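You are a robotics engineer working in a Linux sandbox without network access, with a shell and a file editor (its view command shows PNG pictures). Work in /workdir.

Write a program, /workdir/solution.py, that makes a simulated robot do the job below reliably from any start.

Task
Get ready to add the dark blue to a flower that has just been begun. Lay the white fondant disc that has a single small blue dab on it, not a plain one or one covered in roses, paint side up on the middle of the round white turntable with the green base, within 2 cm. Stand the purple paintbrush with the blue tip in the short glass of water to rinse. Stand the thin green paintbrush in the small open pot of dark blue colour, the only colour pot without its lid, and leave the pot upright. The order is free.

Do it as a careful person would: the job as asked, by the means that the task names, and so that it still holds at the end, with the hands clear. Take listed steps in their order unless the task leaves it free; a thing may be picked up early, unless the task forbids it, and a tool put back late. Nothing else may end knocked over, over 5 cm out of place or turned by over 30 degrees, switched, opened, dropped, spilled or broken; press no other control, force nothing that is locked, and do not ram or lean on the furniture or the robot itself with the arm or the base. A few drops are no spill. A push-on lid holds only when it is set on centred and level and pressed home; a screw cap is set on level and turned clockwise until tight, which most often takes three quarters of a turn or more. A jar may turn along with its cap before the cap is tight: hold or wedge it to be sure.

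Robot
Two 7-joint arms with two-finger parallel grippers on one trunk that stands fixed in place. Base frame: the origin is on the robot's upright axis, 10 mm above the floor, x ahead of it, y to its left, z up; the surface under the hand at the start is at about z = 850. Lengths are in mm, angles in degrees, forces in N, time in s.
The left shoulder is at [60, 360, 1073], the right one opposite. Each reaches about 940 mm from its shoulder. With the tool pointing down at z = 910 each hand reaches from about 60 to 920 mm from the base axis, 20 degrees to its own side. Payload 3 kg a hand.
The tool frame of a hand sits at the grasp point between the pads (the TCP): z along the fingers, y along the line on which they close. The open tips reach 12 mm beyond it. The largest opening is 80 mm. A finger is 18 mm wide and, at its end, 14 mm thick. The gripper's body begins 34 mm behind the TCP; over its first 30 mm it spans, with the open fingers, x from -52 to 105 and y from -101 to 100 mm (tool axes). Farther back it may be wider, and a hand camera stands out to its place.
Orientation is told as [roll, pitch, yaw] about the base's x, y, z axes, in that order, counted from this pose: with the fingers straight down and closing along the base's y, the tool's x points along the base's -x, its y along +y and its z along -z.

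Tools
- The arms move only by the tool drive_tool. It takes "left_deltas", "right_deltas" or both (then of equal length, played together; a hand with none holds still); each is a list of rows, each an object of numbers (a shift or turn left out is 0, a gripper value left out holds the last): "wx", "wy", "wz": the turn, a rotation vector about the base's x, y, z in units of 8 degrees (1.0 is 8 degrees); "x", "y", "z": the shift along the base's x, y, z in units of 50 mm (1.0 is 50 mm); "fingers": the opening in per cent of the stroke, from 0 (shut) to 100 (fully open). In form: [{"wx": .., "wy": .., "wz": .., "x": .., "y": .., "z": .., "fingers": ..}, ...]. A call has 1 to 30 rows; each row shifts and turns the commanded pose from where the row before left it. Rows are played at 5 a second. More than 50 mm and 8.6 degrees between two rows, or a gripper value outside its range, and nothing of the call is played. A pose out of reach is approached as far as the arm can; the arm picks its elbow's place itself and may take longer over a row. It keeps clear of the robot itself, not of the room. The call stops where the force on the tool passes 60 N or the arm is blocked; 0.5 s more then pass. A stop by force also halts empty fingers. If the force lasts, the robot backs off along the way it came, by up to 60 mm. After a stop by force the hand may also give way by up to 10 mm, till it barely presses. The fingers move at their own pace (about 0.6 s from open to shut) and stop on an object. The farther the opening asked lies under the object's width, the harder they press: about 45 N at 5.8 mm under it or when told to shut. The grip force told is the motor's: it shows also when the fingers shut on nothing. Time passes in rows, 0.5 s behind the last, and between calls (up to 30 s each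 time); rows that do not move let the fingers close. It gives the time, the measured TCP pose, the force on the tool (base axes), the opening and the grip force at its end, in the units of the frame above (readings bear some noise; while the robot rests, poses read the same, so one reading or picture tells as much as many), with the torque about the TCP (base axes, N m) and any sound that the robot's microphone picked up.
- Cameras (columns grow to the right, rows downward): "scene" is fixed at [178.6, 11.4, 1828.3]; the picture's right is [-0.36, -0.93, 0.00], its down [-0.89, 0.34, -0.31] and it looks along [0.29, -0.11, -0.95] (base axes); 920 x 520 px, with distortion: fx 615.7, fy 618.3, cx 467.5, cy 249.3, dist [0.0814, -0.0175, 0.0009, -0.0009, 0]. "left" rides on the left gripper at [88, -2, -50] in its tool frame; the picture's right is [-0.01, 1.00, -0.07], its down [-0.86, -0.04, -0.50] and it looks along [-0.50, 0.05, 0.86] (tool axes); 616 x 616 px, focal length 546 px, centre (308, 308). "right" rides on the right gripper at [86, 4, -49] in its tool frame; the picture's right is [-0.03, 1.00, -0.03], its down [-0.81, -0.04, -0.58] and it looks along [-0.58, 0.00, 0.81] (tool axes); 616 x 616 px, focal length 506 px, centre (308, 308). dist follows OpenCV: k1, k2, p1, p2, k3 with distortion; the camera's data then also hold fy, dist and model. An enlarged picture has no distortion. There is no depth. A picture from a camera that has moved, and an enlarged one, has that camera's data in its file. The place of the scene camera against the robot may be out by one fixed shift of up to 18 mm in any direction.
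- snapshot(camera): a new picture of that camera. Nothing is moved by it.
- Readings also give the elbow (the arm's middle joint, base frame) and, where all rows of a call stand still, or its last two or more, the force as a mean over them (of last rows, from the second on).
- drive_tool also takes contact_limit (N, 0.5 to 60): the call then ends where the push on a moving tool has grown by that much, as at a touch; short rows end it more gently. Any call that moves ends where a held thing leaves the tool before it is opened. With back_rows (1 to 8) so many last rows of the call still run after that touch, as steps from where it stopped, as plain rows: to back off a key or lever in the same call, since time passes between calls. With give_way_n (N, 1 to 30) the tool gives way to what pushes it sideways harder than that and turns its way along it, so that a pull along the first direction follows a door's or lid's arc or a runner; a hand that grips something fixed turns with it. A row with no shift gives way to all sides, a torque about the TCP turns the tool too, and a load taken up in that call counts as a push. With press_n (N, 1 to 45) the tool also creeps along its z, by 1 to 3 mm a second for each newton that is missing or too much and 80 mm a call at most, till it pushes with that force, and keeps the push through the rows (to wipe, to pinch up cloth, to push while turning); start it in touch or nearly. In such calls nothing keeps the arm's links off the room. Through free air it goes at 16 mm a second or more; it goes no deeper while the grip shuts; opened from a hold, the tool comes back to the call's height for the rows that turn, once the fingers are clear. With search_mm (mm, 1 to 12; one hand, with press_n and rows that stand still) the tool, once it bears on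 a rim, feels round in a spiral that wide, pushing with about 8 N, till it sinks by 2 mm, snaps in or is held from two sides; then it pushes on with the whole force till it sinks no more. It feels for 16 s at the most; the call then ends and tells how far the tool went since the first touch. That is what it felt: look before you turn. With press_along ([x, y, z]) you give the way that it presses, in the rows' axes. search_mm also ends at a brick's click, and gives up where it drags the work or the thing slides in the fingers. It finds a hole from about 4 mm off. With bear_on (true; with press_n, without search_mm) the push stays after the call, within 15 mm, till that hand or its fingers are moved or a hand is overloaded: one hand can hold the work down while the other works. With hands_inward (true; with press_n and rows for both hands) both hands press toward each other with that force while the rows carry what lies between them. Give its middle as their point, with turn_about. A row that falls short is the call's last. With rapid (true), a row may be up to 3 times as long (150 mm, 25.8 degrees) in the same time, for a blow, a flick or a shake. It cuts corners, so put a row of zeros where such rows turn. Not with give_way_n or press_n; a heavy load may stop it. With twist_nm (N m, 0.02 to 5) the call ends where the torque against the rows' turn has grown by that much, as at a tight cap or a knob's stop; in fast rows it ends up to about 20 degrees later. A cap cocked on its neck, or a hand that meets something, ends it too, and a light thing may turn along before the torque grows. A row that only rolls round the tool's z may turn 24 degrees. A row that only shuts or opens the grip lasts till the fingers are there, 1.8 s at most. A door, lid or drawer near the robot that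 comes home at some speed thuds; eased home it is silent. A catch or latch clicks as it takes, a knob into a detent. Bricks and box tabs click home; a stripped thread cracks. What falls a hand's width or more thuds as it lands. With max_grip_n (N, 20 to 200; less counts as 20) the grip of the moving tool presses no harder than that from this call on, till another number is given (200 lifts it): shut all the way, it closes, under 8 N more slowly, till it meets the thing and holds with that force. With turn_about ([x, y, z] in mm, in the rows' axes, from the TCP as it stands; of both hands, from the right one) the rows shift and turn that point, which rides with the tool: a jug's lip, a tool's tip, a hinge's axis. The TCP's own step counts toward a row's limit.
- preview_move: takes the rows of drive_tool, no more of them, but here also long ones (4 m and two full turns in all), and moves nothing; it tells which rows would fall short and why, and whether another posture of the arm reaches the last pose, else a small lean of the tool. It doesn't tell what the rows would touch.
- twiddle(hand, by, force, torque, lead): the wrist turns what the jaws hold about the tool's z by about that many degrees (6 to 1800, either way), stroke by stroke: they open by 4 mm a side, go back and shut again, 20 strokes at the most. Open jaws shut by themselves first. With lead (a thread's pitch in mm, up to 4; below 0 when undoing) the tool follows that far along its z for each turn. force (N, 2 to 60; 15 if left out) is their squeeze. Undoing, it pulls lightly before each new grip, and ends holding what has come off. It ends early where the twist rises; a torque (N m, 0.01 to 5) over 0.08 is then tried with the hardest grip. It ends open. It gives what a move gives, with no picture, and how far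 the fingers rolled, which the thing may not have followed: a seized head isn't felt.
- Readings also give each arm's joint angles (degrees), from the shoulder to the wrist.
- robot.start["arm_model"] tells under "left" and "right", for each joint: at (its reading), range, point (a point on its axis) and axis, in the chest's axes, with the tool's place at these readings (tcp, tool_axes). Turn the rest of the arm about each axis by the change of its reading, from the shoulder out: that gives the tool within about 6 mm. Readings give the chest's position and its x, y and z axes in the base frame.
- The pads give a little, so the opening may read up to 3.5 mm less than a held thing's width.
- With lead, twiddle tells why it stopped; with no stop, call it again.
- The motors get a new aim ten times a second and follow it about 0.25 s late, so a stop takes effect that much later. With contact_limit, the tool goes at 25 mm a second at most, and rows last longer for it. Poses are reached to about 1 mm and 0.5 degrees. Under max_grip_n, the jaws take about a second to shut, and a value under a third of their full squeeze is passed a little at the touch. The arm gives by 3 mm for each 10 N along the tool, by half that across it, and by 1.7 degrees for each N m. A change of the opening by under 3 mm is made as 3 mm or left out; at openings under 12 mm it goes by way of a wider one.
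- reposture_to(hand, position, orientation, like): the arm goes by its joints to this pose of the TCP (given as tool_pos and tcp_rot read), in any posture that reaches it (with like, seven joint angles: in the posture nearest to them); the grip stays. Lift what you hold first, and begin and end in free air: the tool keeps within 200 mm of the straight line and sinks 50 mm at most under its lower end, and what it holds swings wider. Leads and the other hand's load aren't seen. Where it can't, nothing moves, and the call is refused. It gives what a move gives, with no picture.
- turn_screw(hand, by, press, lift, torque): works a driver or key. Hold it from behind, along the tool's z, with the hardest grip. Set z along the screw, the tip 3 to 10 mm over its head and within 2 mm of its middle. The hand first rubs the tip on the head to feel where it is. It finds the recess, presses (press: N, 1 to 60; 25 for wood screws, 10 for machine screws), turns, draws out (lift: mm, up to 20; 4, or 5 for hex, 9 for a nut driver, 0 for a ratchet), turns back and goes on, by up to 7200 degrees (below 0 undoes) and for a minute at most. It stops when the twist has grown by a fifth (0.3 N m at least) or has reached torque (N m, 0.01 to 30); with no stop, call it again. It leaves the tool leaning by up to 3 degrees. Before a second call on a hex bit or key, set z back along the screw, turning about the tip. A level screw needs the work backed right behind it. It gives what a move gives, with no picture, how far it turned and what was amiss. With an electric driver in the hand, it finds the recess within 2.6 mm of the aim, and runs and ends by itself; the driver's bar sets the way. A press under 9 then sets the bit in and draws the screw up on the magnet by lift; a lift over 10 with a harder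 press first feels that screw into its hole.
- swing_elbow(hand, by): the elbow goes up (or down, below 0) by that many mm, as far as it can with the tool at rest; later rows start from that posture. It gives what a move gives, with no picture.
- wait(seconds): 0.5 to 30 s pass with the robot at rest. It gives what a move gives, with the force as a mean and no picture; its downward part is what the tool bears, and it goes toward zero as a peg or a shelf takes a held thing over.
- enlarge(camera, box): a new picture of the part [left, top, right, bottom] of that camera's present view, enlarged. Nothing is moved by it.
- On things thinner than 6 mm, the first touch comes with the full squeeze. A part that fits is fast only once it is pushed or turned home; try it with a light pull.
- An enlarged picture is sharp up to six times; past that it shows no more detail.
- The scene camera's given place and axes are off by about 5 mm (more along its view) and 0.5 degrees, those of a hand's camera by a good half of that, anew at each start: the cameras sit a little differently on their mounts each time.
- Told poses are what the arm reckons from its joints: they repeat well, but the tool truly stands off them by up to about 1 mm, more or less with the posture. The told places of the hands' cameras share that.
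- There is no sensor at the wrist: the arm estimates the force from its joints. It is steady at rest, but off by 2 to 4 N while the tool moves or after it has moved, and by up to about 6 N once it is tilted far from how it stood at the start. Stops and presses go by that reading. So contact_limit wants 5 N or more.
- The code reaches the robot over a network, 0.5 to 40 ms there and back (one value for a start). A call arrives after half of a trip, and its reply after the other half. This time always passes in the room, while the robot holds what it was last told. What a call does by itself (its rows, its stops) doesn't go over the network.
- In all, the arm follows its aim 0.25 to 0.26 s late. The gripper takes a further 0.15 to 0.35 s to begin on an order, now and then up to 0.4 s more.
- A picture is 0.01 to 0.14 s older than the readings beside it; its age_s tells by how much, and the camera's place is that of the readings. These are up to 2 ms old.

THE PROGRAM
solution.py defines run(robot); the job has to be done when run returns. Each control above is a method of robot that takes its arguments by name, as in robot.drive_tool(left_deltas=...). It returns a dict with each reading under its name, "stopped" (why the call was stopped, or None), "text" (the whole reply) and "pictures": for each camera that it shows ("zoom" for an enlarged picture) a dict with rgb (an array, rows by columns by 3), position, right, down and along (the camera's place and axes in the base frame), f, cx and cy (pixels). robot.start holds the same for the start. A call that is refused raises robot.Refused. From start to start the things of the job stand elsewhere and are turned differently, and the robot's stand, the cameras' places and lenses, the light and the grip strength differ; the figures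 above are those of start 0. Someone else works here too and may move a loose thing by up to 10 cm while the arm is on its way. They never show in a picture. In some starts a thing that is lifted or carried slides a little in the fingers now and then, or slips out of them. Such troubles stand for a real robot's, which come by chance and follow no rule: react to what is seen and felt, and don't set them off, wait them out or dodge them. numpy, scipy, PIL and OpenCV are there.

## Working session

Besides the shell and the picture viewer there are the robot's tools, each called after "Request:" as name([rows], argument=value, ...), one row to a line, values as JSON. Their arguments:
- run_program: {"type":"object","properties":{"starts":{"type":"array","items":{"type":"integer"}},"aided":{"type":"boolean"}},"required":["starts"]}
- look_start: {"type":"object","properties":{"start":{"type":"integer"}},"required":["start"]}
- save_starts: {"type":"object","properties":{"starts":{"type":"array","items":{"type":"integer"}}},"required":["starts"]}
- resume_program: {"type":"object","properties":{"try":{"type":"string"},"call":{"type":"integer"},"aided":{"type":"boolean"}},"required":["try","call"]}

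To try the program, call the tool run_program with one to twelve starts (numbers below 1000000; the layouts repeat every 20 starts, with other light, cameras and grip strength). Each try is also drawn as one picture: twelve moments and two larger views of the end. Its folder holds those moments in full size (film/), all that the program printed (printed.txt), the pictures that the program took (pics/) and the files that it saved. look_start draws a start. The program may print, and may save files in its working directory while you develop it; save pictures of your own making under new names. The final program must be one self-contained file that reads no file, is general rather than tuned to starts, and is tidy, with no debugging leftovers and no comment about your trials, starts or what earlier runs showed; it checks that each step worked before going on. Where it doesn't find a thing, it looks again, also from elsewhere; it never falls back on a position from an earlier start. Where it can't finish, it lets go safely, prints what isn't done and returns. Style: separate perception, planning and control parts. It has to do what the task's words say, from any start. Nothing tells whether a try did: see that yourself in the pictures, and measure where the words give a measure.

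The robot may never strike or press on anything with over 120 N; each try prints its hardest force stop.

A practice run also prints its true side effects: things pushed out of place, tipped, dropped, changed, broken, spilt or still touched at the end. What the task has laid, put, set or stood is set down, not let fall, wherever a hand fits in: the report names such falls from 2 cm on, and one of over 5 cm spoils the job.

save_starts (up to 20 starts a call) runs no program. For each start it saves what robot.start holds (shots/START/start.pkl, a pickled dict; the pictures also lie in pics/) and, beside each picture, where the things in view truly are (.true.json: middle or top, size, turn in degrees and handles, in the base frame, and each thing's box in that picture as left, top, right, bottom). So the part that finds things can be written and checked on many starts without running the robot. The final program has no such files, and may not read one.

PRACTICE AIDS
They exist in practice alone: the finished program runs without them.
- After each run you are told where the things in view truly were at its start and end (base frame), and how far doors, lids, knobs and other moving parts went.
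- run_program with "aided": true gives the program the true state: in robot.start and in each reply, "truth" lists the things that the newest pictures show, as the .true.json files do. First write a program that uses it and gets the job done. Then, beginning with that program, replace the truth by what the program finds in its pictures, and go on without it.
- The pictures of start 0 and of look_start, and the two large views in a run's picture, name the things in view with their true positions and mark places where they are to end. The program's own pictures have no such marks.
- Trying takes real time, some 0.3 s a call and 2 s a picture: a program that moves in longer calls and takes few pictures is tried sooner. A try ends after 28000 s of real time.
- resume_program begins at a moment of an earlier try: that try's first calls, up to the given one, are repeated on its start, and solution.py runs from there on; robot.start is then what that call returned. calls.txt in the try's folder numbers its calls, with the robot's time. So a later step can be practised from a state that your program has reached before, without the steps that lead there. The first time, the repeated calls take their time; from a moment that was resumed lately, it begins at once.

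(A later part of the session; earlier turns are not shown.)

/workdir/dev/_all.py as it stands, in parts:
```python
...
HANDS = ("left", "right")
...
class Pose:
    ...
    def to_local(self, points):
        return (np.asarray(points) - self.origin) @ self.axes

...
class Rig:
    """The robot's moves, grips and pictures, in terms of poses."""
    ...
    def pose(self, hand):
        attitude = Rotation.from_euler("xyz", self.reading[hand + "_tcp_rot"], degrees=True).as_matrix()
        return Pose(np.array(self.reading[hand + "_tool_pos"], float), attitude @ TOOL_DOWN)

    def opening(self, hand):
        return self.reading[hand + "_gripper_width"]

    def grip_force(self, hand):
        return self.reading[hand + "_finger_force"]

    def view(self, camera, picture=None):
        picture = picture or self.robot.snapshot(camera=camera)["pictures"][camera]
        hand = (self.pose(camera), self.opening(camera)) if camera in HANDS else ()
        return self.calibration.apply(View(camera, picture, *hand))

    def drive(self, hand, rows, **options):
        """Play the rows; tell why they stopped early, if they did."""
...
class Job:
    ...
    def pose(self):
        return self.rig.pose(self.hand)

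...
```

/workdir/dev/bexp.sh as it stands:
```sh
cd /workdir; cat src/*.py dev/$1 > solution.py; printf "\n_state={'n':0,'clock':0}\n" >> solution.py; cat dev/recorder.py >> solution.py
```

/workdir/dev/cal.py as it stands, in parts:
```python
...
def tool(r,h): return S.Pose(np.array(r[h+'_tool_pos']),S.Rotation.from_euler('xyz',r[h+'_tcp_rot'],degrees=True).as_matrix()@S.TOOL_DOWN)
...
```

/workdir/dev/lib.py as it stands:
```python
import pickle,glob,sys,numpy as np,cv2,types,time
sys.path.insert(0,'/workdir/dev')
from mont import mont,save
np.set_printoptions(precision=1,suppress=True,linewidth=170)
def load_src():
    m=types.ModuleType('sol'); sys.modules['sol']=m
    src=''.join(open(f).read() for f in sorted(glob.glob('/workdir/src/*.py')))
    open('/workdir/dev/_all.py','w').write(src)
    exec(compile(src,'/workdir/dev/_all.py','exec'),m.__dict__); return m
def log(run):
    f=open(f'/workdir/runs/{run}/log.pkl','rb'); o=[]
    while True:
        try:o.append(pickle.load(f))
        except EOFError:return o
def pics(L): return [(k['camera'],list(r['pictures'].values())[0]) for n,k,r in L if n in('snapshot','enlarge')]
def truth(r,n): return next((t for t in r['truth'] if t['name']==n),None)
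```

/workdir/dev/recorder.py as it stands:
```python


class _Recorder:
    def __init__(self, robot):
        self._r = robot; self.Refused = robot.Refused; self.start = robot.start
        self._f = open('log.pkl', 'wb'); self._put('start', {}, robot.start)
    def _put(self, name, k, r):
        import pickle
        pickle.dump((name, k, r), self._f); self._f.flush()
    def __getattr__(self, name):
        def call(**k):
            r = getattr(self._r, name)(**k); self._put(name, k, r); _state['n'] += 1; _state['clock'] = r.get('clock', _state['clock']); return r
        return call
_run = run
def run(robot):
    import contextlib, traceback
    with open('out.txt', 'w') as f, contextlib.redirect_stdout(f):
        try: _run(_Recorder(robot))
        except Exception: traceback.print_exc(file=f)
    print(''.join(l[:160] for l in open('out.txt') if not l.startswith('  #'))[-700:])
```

Request:
run_program(starts=[30,24,25,27,28,32], aided=true)

```text
start 30: the program ran to its end; ended at 382 s after 209 calls; force stops 0; side effects: none; picture: runs/024_start30/film.png
truly, at the start (base frame, mm): part-painted topper middle [454.0, -67.0, 855.0], turned 155.0 degrees; turntable top top [467.0, -324.0, 903.0], turned -93.0 degrees; purple paintbrush middle [667.0, -133.0, 857.0], turned -60.0 degrees; water glass middle [685.0, -283.0, 893.0], turned 12.0 degrees; green liner brush middle [493.0, 201.0, 857.0], turned -93.0 degrees; gel colour pot middle [367.0, -164.0, 871.0], turned 90.0 degrees; turntable plate middle [467.0, -324.0, 897.0], turned to -0.0 degrees (shut 0.0, open 360.0); orange wash brush middle [628.0, -434.0, 857.0], turned 176.0 degrees; pink dusting brush middle [631.0, -480.0, 857.0], turned 172.0 degrees; cupcake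 middle [575.0, -665.0, 883.0]; paint palette middle [746.0, 70.0, 860.0], turned -112.0 degrees; fondant lump middle [652.0, 308.0, 864.0]; cupcake middle [670.0, -667.0, 883.0]; cocktail stick middle [769.0, 292.0, 858.0], turned -32.0 degrees; cocktail stick middle [781.0, 284.0, 858.0], turned -31.0 degrees; cocktail stick middle [792.0, 278.0, 858.0], turned -33.0 degrees
truly, at the end (base frame, mm): part-painted topper middle [468.0, -323.0, 905.0], turned 151.0 degrees; turntable top top [467.0, -324.0, 903.0], turned -94.0 degrees; purple paintbrush middle [695.0, -299.0, 923.0], turned 159.0 degrees; water glass middle [685.0, -283.0, 893.0], turned 12.0 degrees; green liner brush middle [352.0, -186.0, 914.0], turned 77.0 degrees; gel colour pot middle [368.0, -162.0, 871.0], turned 93.0 degrees; turntable plate middle [467.0, -324.0, 897.0], turned to -1.2 degrees (shut 0.0, open 360.0); icing turntable middle [467.0, -324.0, 872.0], turned -93.0 degrees
truly, parts that move: turntable plate turns from 0 (shut) to 360 (open) degrees: -0 at the start, -1.2 to 0.2 on the way, -1.2 at the end
dabbed disc: the dabbed disc is not under the hand
INJECT dabbed disc [428. -80. 938.]
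dabbed disc: injected loss
INJECT purple brush [ 703. -261. 1028.]
purple brush: injected loss
Done: dabbed disc to turntable
Done: purple brush to water glass
Done: green brush to open colour pot

start 24: the program ran to its end; ended at 734 s after 380 calls; force stops 0; side effects: brush green on the floor; brush green was dropped, not set down; picture: runs/024_start24/film.png
truly, at the start (base frame, mm): part-painted topper middle [498.0, 109.0, 866.0], turned 74.0 degrees; turntable top top [501.0, -292.0, 914.0], turned -85.0 degrees; purple paintbrush middle [675.0, -75.0, 868.0], turned -52.0 degrees; water glass middle [495.0, -101.0, 904.0], turned -20.0 degrees; green liner brush middle [458.0, 232.0, 868.0], turned -85.0 degrees; gel colour pot middle [323.0, 181.0, 882.0], turned 59.0 degrees; turntable plate middle [501.0, -292.0, 909.0], turned to -0.0 degrees (shut 0.0, open 360.0); fondant lump middle [602.0, 359.0, 875.0]; paint palette middle [735.0, 147.0, 871.0], turned -71.0 degrees; cocktail stick middle [732.0, 317.0, 869.0], turned 6.0 degrees; fondant rolling pin middle [634.0, 461.0, 877.0], turned 98.0 degrees; cocktail stick middle [745.0, 319.0, 869.0], turned 6.0 degrees; stick dish middle [751.0, 319.0, 868.0], turned -84.0 degrees; cocktail stick middle [758.0, 320.0, 869.0], turned 5.0 degrees; orange wash brush middle [676.0, -379.0, 868.0], turned -176.0 degrees; cocktail stick middle [772.0, 321.0, 869.0], turned 7.0 degrees
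truly, at the end (base frame, mm): part-painted topper middle [502.0, -292.0, 916.0], turned 57.0 degrees; turntable top top [501.0, -292.0, 914.0], turned -84.0 degrees; purple paintbrush middle [576.0, -282.0, 868.0], turned 30.0 degrees; water glass middle [495.0, -101.0, 904.0], turned -20.0 degrees; gel colour pot middle [326.0, 179.0, 882.0], turned 58.0 degrees; turntable plate middle [501.0, -292.0, 909.0], turned to 1.6 degrees (shut 0.0, open 360.0); icing turntable middle [501.0, -292.0, 883.0], turned -85.0 degrees
truly, parts that move: turntable plate turns from 0 (shut) to 360 (open) degrees: -0 at the start, -0 to 1.6 on the way, 1.6 at the end
INJECT dabbed disc [640. -66. 950.]
dabbed disc: injected loss
INJECT purple brush [ 684. -109.  991.]
purple brush: injected loss
purple brush: the purple brush is nowhere to be seen
INJECT green brush [ 298.  190. 1022.]
green brush: the green brush has left the fingers
green brush: the green brush is nowhere to be seen
purple brush: the purple brush is nowhere to be seen
green brush: the green brush is nowhere to be seen
Done: dabbed disc to turntable
Not done: purple brush to water glass
Not done: green brush to open colour pot

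start 25: the program ran to its end; ended at 449 s after 249 calls; force stops 0; side effects: brush green on the floor; brush green was dropped, not set down; picture: runs/024_start25/film.png
truly, at the start (base frame, mm): part-painted topper middle [590.0, 62.0, 864.0], turned 27.0 degrees; turntable top top [531.0, -270.0, 912.0], turned -90.0 degrees; purple paintbrush middle [723.0, -70.0, 866.0], turned -57.0 degrees; water glass middle [555.0, -140.0, 902.0], turned -53.0 degrees; green liner brush middle [535.0, 256.0, 866.0], turned -90.0 degrees; gel colour pot middle [382.0, 248.0, 880.0], turned 131.0 degrees; turntable plate middle [531.0, -270.0, 907.0], turned to -0.0 degrees (shut 0.0, open 360.0); gold dust pan middle [786.0, -215.0, 869.0], turned -69.0 degrees; orange wash brush middle [696.0, -373.0, 866.0], turned 179.0 degrees; plain topper middle [748.0, -28.0, 864.0], turned -127.0 degrees; pink dusting brush middle [701.0, -419.0, 866.0], turned 174.0 degrees; purple lid middle [901.0, -208.0, 896.0], turned -79.0 degrees; yellow lid middle [914.0, -150.0, 896.0], turned -84.0 degrees; gel colour pot middle [901.0, -208.0, 880.0], turned -79.0 degrees
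truly, at the end (base frame, mm): part-painted topper middle [530.0, -269.0, 914.0], turned 69.0 degrees; turntable top top [531.0, -270.0, 912.0], turned -91.0 degrees; purple paintbrush middle [569.0, -152.0, 932.0], turned 138.0 degrees; water glass middle [555.0, -140.0, 902.0], turned -53.0 degrees; green liner brush middle [192.0, 357.0, 6.0], turned -74.0 degrees; gel colour pot middle [382.0, 248.0, 880.0], turned 131.0 degrees; turntable plate middle [531.0, -270.0, 907.0], turned to -0.2 degrees (shut 0.0, open 360.0); icing turntable middle [531.0, -270.0, 881.0], turned -90.0 degrees
truly, parts that move: turntable plate turns from 0 (shut) to 360 (open) degrees: -0 at the start, -0.2 to -0 on the way, -0.2 at the end
INJECT dabbed disc [403. -77. 948.]
dabbed disc: injected loss
INJECT green brush [ 392.  330. 1015.]
green brush: injected loss
green brush: the green brush is nowhere to be seen
green brush: the green brush is nowhere to be seen
Done: dabbed disc to turntable
Done: purple brush to water glass
Not done: green brush to open colour pot

start 27: the program ran to its end; ended at 382 s after 230 calls; force stops 0; side effects: topper broken; picture: runs/024_start27/film.png
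truly, at the start (base frame, mm): part-painted topper middle [498.0, 47.0, 863.0], turned 6.0 degrees; turntable top top [464.0, -348.0, 911.0], turned -93.0 degrees; purple paintbrush middle [664.0, -155.0, 865.0], turned -59.0 degrees; water glass middle [630.0, -362.0, 901.0], turned -179.0 degrees; green liner brush middle [488.0, 178.0, 865.0], turned -93.0 degrees; gel colour pot middle [482.0, -51.0, 879.0], turned 157.0 degrees; turntable plate middle [464.0, -348.0, 906.0], turned to -0.0 degrees (shut 0.0, open 360.0); orange wash brush middle [626.0, -456.0, 865.0], turned 176.0 degrees; pink dusting brush middle [630.0, -502.0, 865.0], turned 172.0 degrees
truly, at the end (base frame, mm): part-painted topper middle [463.0, -344.0, 913.0], turned 15.0 degrees; turntable top top [464.0, -348.0, 911.0], turned -93.0 degrees; purple paintbrush middle [614.0, -362.0, 928.0], turned 63.0 degrees; water glass middle [630.0, -362.0, 901.0], turned -179.0 degrees; green liner brush middle [479.0, -76.0, 922.0], turned 62.0 degrees; gel colour pot middle [482.0, -48.0, 879.0], turned 155.0 degrees; turntable plate middle [464.0, -348.0, 906.0], turned to -0.0 degrees (shut 0.0, open 360.0); icing turntable middle [464.0, -348.0, 880.0], turned -93.0 degrees
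truly, parts that move: turntable plate turns from 0 (shut) to 360 (open) degrees: -0 at the start, -0.1 to -0 on the way, -0 at the end
dabbed disc: the dabbed disc is not under the hand
INJECT dabbed disc [ 373. -106.  946.]
dabbed disc: injected loss
dabbed disc: the fingers did not close on the disc
dabbed disc: the fingers did not close on the disc
INJECT purple brush [ 675. -225.  992.]
purple brush: injected loss
INJECT green brush [537. 107. 990.]
green brush: injected loss
Done: dabbed disc to turntable
Done: purple brush to water glass
Done: green brush to open colour pot

start 28: the program ran to its end; ended at 500 s after 272 calls; force stops 0; side effects: brush green on the floor; brush purple was dropped, not set down; brush green was dropped, not set down; picture: runs/024_start28/film.png
truly, at the start (base frame, mm): part-painted topper middle [558.0, -5.0, 854.0], turned -5.0 degrees; turntable top top [493.0, -314.0, 902.0], turned -93.0 degrees; purple paintbrush middle [694.0, -123.0, 856.0], turned -60.0 degrees; water glass middle [429.0, -78.0, 892.0], turned 5.0 degrees; green liner brush middle [521.0, 212.0, 856.0], turned -93.0 degrees; gel colour pot middle [365.0, -166.0, 870.0], turned 76.0 degrees; turntable plate middle [493.0, -314.0, 896.0], turned to 0.0 degrees (shut 0.0, open 360.0); orange wash brush middle [654.0, -424.0, 856.0], turned 176.0 degrees; pink dusting brush middle [657.0, -470.0, 856.0], turned 172.0 degrees; gold dust pan middle [783.0, -309.0, 858.0], turned -51.0 degrees; purple lid middle [865.0, -268.0, 886.0], turned -82.0 degrees; red lid middle [884.0, -328.0, 886.0], turned -103.0 degrees; gel colour pot middle [865.0, -268.0, 870.0], turned -82.0 degrees; gel colour pot middle [884.0, -328.0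, 870.0], turned -103.0 degrees; fondant lump middle [680.0, 318.0, 863.0]; yellow lid middle [881.0, -211.0, 886.0], turned -86.0 degrees
truly, at the end (base frame, mm): part-painted topper middle [494.0, -307.0, 904.0], turned -34.0 degrees; turntable top top [493.0, -314.0, 902.0], turned -93.0 degrees; purple paintbrush middle [448.0, -77.0, 922.0], turned -149.0 degrees; water glass middle [429.0, -78.0, 892.0], turned 5.0 degrees; green liner brush middle [108.0, -258.0, -4.0], turned 166.0 degrees; gel colour pot middle [366.0, -165.0, 870.0], turned 76.0 degrees; turntable plate middle [493.0, -314.0, 896.0], turned to -0.0 degrees (shut 0.0, open 360.0); icing turntable middle [493.0, -314.0, 871.0], turned -93.0 degrees
truly, parts that move: turntable plate turns from 0 (shut) to 360 (open) degrees: 0 at the start, 0 to 0 on the way, -0 at the end
dabbed disc: the dabbed disc is not under the hand
INJECT dabbed disc [ 493. -314.  939.]
dabbed disc: the dabbed disc has left the fingers
INJECT purple brush [ 492.  -31. 1077.]
purple brush: injected loss
INJECT green brush [ 366. -163. 1061.]
green brush: injected loss
green brush: the green brush is nowhere to be seen
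green brush: the green brush is nowhere to be seen
Done: dabbed disc to turntable
Done: purple brush to water glass
Not done: green brush to open colour pot

start 32: the program ran to its end; ended at 298 s after 177 calls; force stops 0; side effects: none; picture: runs/024_start32/film.png
truly, at the start (base frame, mm): part-painted topper middle [451.0, -14.0, 867.0], turned -115.0 degrees; turntable top top [483.0, -263.0, 915.0], turned -85.0 degrees; purple paintbrush middle [655.0, -45.0, 869.0], turned -52.0 degrees; water glass middle [424.0, -141.0, 905.0], turned -101.0 degrees; green liner brush middle [436.0, 261.0, 869.0], turned -85.0 degrees; gel colour pot middle [439.0, 88.0, 883.0], turned 152.0 degrees; turntable plate middle [483.0, -263.0, 910.0], turned to -0.0 degrees (shut 0.0, open 360.0); fondant lump middle [579.0, 389.0, 876.0]; cocktail stick middle [721.0, 316.0, 870.0], turned 4.0 degrees; orange wash brush middle [658.0, -349.0, 869.0], turned -176.0 degrees; cocktail stick middle [734.0, 317.0, 870.0], turned 4.0 degrees; cocktail stick middle [747.0, 318.0, 870.0], turned 3.0 degrees; stick dish middle [741.0, 318.0, 870.0], turned -86.0 degrees; cocktail stick middle [762.0, 319.0, 870.0], turned 5.0 degrees; pink dusting brush middle [668.0, -394.0, 869.0], turned -180.0 degrees; paint palette middle [705.0, 162.0, 872.0], turned -105.0 degrees
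truly, at the end (base frame, mm): part-painted topper middle [482.0, -264.0, 917.0], turned -160.0 degrees; turntable top top [483.0, -263.0, 915.0], turned -85.0 degrees; purple paintbrush middle [441.0, -148.0, 934.0], turned 166.0 degrees; water glass middle [424.0, -141.0, 905.0], turned -101.0 degrees; green liner brush middle [420.0, 72.0, 929.0], turned 92.0 degrees; gel colour pot middle [441.0, 90.0, 883.0], turned 150.0 degrees; turntable plate middle [483.0, -263.0, 910.0], turned to -0.0 degrees (shut 0.0, open 360.0); icing turntable middle [483.0, -263.0, 884.0], turned -85.0 degrees
truly, parts that move: turntable plate turns from 0 (shut) to 360 (open) degrees: -0 at the start, -0.1 to -0 on the way, -0 at the end
INJECT dabbed disc [ 519. -195.  951.]
dabbed disc: injected loss
INJECT green brush [ 420.   71. 1023.]
green brush: the green brush has left the fingers
Done: dabbed disc to turntable
Done: purple brush to water glass
Done: green brush to open colour pot
```

```bash
cd /workdir/dev; python3 - <<'E'
from cal import *
L=log('024_start27');pc=0;on=0
for i,(n,k,r) in enumerate(L[:125]):
    if n!='drive_tool':continue
    h='left' if 'left_deltas' in k else 'right'
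    t=truth(r,'part-painted topper')
    f=[round(x['fingers']*.8,1) for x in k[h+'_deltas'] if 'fingers' in x]
    if f and f[-1]<70:on=4
    if on:on-=1;print(i,h[0],f,r[h+'_gripper_width'],r[h+'_finger_force'],'!' if r['stopped'] else '',round(r['clock']-pc,1),r[h+'_tool_pos'],r[h+'_tcp_rot'],r[h+'_contact_force'][2],t and (tool(r,h).to_local(t['centre']).round(1).tolist(),t['tilt'],t['yaw'],t['foot_top_z']))
    pc=r['clock']
E
grep -v ring ../runs/024_start27/out.txt | sed -n 12,40p | grep -v offset | cut -c1-150
```

```text
44 r [64.0] 64.9 6.5  2.0 [426.7, 47.6, 873.5] [0.0, 0.0, 174.4] 3.8 ([0.3, -0.4, 10.5], 0, 6.0, [861.0, 866.0])
45 r [] 64.9 5.9  0.7 [426.7, 47.6, 873.5] [0.0, 0.0, 174.4] 3.5 ([0.3, -0.4, 10.5], 0, 6.0, [861.0, 866.0])
46 r [] 64.8 6.1  1.7 [426.2, 47.1, 892.7] [0.0, 0.0, 174.4] -2.4 ([-0.2, 0.1, 10.7], 0, 6.0, [880.0, 885.0])
47 r [80.0] 79.8 0.0  3.0 [372.9, -105.3, 946.0] [-0.1, -0.3, 174.1] -0.8 ([9.8, -46.4, 83.0], 0, 5.0, [861.0, 865.0])
49 r [64.0] 64.8 0.0  1.5 [372.8, -105.5, 946.2] [0.0, -0.3, 174.0] -0.7 ([9.8, -46.7, 83.1], 0, 5.0, [861.0, 865.0])
50 r [] 64.8 0.1  1.5 [373.1, -106.3, 975.6] [0.0, -0.3, 174.0] -0.7 ([9.6, -47.5, 112.6], 0, 5.0, [861.0, 865.0])
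51 r [] 64.8 0.0  3.4 [382.9, -98.8, 1044.8] [0.7, 24.2, 157.2] -2.7 ([-84.8, -39.3, 160.7], 0, 5.0, [861.0, 865.0])
53 r [] 64.8 0.2  1.6 [395.9, -52.1, 1046.5] [0.0, 24.4, 156.4] -0.9 ([-80.4, 10.8, 165.0], 0, 5.0, [861.0, 865.0])
64 r [64.0] 56.8 16.0 ! 2.1 [386.9, -58.8, 873.4] [0.0, 0.0, -126.0] 4.0 ([1.3, 0.4, 10.4], 0, 10.0, [861.0, 866.0])
65 r [] 64.0 0.1  0.7 [386.8, -58.8, 873.5] [0.0, 0.0, -126.0] 0.8 ([1.4, 0.5, 10.5], 0, 10.0, [861.0, 865.0])
66 r [] 64.0 0.0  0.7 [386.9, -58.8, 873.5] [0.0, 0.0, -126.0] 0.4 ([1.3, 0.4, 10.5], 0, 10.0, [861.0, 865.0])
67 r [80.0] 80.0 0.0  1.1 [386.9, -58.8, 873.5] [0.0, 0.0, -126.0] 0.4 ([1.3, 0.4, 10.5], 0, 10.0, [861.0, 865.0])
80 r [64.0] 65.2 0.1  1.8 [386.4, -56.3, 873.5] [0.0, 0.3, 54.0] 4.8 ([0.4, -2.3, 10.5], 0, 10.0, [861.0, 865.0])
81 r [] 65.2 0.1  0.7 [386.4, -56.3, 873.5] [0.0, 0.2, 54.0] 4.1 ([0.4, -2.3, 10.5], 0, 10.0, [861.0, 865.0])
82 r [80.0] 80.0 0.0  1.5 [386.3, -56.4, 873.5] [0.0, 0.3, 54.0] 0.0 ([0.2, -2.3, 10.5], 0, 10.0, [861.0, 865.0])
83 r [] 80.0 0.0  2.7 [385.3, -56.6, 974.2] [0.0, 0.3, 54.0] -1.6 ([-1.0, -3.0, 111.2], 0, 10.0, [861.0, 865.0])
95 r [64.0] 63.6 4.7  1.6 [386.1, -56.4, 873.3] [0.0, 0.0, -35.9] 5.6 ([1.7, 0.5, 10.3], 0, 15.0, [861.0, 866.0])
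96 r [] 63.6 4.5 ! 0.8 [386.1, -56.5, 873.3] [0.0, 0.0, -35.9] 1.5 ([1.8, 0.6, 10.3], 0, 15.0, [861.0, 866.0])
97 r [] 63.6 5.0  1.7 [385.7, -56.5, 892.9] [0.0, 0.0, -35.9] -1.6 ([1.4, 0.8, 9.9], 0, 15.0, [881.0, 885.0])
98 r [] 63.6 4.7  4.4 [464.9, -345.4, 948.6] [0.0, 0.1, -35.9] -1.4 ([2.3, 0.0, 10.6], 0, 15.0, [936.0, 941.0])
111 r [18.0] 19.6 0.1  5.7 [657.9, -164.5, 1045.2] [0.3, 24.0, -3.4] 1.7 ([114.2, -191.8, 194.6], 0, 15.0, [911.0, 915.0])
112 r [] 19.6 0.0  3.9 [685.8, -189.8, 930.5] [0.0, 30.0, -59.2] 1.8 ([-24.7, -270.3, 6.0], 0, 15.0, [911.0, 915.0])
114 r [] 19.6 0.1  2.8 [685.3, -189.6, 889.3] [0.0, 30.0, -59.2] 2.2 ([-4.4, -270.0, -29.9], 0, 15.0, [911.0, 915.0])
116 r [] 19.6 0.1  1.9 [684.1, -191.3, 879.6] [-0.1, 30.0, -59.2] 2.2 ([1.2, -268.2, -37.4], 0, 15.0, [911.0, 915.0])
120 r [0.0] 5.4 65.0  1.3 [684.3, -191.4, 876.4] [-0.1, 30.0, -59.2] 2.4 ([2.9, -268.3, -40.1], 0, 15.0, [911.0, 915.0])
121 r [] 5.4 64.7  0.7 [684.3, -191.4, 876.4] [0.0, 30.0, -59.2] 2.2 ([2.9, -268.2, -40.6], 0, 15.0, [911.0, 915.0])
123 r [] 5.4 65.2  1.8 [684.1, -191.2, 896.3] [0.0, 30.0, -59.2] 0.4 ([-7.3, -268.2, -23.5], 0, 15.0, [911.0, 915.0])
124 r [24.0] 24.4 0.1  2.1 [676.5, -224.8, 992.0] [0.8, 24.7, -67.0] 0.2 ([-56.9, -243.9, 57.4], 0, 15.0, [911.0, 915.0])
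  #45 90.4 grip_disc(dabbed disc[0.) -> [dabbed disc[0.8, 0.0, 8.7] s1.37,None]
  #46 92.1 choose_delivery() -> Choice(0.10,right,P[463.9, -345.9, 923.3] tilt0 yaw174,True)
INJECT dabbed disc [ 373. -106.  946.]
dabbed disc: injected loss
  #54 103.8 locate(dabbed disc) -> dabbed disc[386.6, -59.3, 864.6] s1.37
  #54 103.8 choose_grasp(dabbed disc[38) -> Choice(0.50,right,P[386.6, -59.3, 872.6] tilt0 yaw-126,True)
  #66 121.7 grip_disc RAISED the fingers did not close on the disc
dabbed disc: the fingers did not close on the disc
  #70 128.6 locate(dabbed disc) -> dabbed disc[386.1, -56.7, 864.6] s1.02
  #70 128.6 choose_grasp(dabbed disc[38) -> Choice(0.39,right,P[386.1, -56.7, 872.6] tilt0 yaw54,True)
  #81 146.6 grip_disc RAISED the fingers did not close on the disc
dabbed disc: the fingers did not close on the disc
  #85 153.8 locate(dabbed disc) -> dabbed disc[386.6, -57.2, 864.6] s1.06
  #85 153.8 choose_grasp(dabbed disc[38) -> Choice(0.47,right,P[386.6, -57.2, 872.6] tilt0 yaw-36,True)
  #96 170.4 grip_disc(dabbed disc[-0) -> [dabbed disc[-0.4, -0.0, 8.7] s1.06,None]
  #97 172.1 choose_delivery() -> Choice(0.10,right,P[464.4, -345.7, 923.3] tilt0 yaw-36,True)
  #99 176.5 check_rim(turntable[464.) -> None
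  #101 178.0 check_rim(turntable[464.) -> None
  #105 184.5 let_go(dabbed disc[46) -> None
  #108 190.1 locate(turntable) -> turntable[464.3, -347.4, 910.6] s1.37
```

```bash
cd /workdir
cat > dev/exp_grip6.py <<'E'

def run(robot):
    R=Rig(robot);H=min(HANDS,key=lambda h:R.pose(h).origin[2]);z0=R.pose(H).origin[2]
    def go(rows,**o):
        s=R.drive(H,rows,**o)
        return f"z{R.pose(H).origin[2]-z0:.1f} Fz{R.reading[H+'_contact_force'][2]:.0f} {R.opening(H)}/{R.grip_force(H):.1f}{'!' if s else ''}"
    def T():
        t=next(t for t in R.reading['truth'] if t['name']=='part-painted topper');return R.pose(H).to_local(t['centre']).round().astype(int).tolist(),t['tilt']
    R.view(H);Z=lambda d,n:[{'z':d/50/n}]*n+[{}]
    go(Z(.8,1))
    for w in (68,67,66,65,65,66,67,68):
        go(Z(6,3));go([{'fingers':w/.8}],max_grip_n=200)
        print('  #',w,go(Z(-4,4)),'|',go(Z(-2,2)),'|',go(Z(-2,2)),'|',go(Z(-2,2)),'| up',go(Z(24,6)),T())
        go(Z(-20,8));go([{'fingers':100}])
    go([{'z':.5}]*3)
E
sh dev/bexp.sh exp_grip6.py
```

```text
(no output)
```

Request:
resume_program(try="024_start27", call=62, aided=true)

```text
start 27: the program ran to its end; ended at 224 s after 75 calls; force stops 0; side effects: topper was dropped, not set down; picture: runs/025_start27/film.png
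truly, at the start (base frame, mm): part-painted topper middle [498.0, 47.0, 863.0], turned 6.0 degrees; turntable top top [464.0, -348.0, 911.0], turned -93.0 degrees; purple paintbrush middle [664.0, -155.0, 865.0], turned -59.0 degrees; water glass middle [630.0, -362.0, 901.0], turned -179.0 degrees; green liner brush middle [488.0, 178.0, 865.0], turned -93.0 degrees; gel colour pot middle [482.0, -51.0, 879.0], turned 157.0 degrees; turntable plate middle [464.0, -348.0, 906.0], turned to -0.0 degrees (shut 0.0, open 360.0); orange wash brush middle [626.0, -456.0, 865.0], turned 176.0 degrees; pink dusting brush middle [630.0, -502.0, 865.0], turned 172.0 degrees
truly, at the end (base frame, mm): part-painted topper middle [388.0, -58.0, 863.0], turned 5.0 degrees; turntable top top [464.0, -348.0, 911.0], turned -93.0 degrees; purple paintbrush middle [664.0, -155.0, 865.0], turned -59.0 degrees; water glass middle [630.0, -362.0, 901.0], turned -179.0 degrees; green liner brush middle [488.0, 178.0, 865.0], turned -93.0 degrees; gel colour pot middle [482.0, -51.0, 879.0], turned 157.0 degrees; turntable plate middle [464.0, -348.0, 906.0], turned to -0.0 degrees (shut 0.0, open 360.0); icing turntable middle [464.0, -348.0, 880.0], turned -93.0 degrees; plain topper middle [707.0, -121.0, 863.0], turned -106.0 degrees; paint palette middle [741.0, 57.0, 868.0], turned -85.0 degrees; gold dust pan middle [728.0, -322.0, 867.0], turned -77.0 degrees; fondant lump middle [647.0, 285.0, 872.0]
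truly, parts that move: turntable plate turns from 0 (shut) to 360 (open) degrees: -0 at the start, -0 to -0 on the way, -0 at the end
```

```bash
cd /workdir/runs && cut -c5-400 025_*/out.txt
```

```text
68 z4.3 Fz5 67.8/0.0 | z4.1 Fz9 67.8/0.2 | z4.0 Fz15 67.8/0.0 | z3.8 Fz20 67.8/0.1 | up z20.1 Fz-0 67.8/0.1 ([-1, 0, 30], 0)
67 z4.1 Fz4 66.8/0.0 | z3.9 Fz9 66.8/0.0 | z3.8 Fz13 66.8/0.0 | z3.7 Fz19 66.8/0.1 | up z20.3 Fz-0 66.8/0.0 ([-1, 1, 31], 0)
66 z4.1 Fz4 65.8/0.1 | z3.8 Fz9 65.8/0.0 | z3.7 Fz14 65.8/0.1 | z3.7 Fz19 65.8/0.0 | up z20.1 Fz-1 65.8/0.1 ([-1, 0, 30], 0)
65 z4.2 Fz5 64.8/0.2 | z4.0 Fz10 64.8/0.0 | z3.9 Fz15 64.8/0.0 | z3.8 Fz20 64.8/0.1 | up z19.9 Fz-3 64.8/0.0 ([0, 0, 30], 0)
65 z4.1 Fz4 64.8/0.1 | z3.8 Fz9 64.8/0.1 | z3.7 Fz14 64.8/0.0 | z3.7 Fz16 64.8/0.0 | up z19.7 Fz-1 64.8/0.0 ([1, 0, 30], 0)
66 z4.2 Fz5 65.8/0.0 | z4.0 Fz10 65.8/0.0 | z3.8 Fz15 65.8/0.0 | z3.8 Fz20 65.8/0.1 | up z20.0 Fz-1 65.8/0.1 ([1, 0, 30], 0)
67 z4.3 Fz4 66.8/0.0 | z4.1 Fz9 66.8/0.1 | z3.9 Fz15 66.8/0.1 | z3.8 Fz20 66.8/0.1 | up z20.3 Fz-1 66.8/0.0 ([0, 1, 31], 0)
68 z4.2 Fz5 67.8/0.0 | z4.0 Fz10 67.8/0.1 | z3.5 Fz15 67.8/0.0 | z3.5 Fz18 67.8/0.0 | up z20.1 Fz-0 67.8/0.0 ([1, -1, 31], 0)
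```

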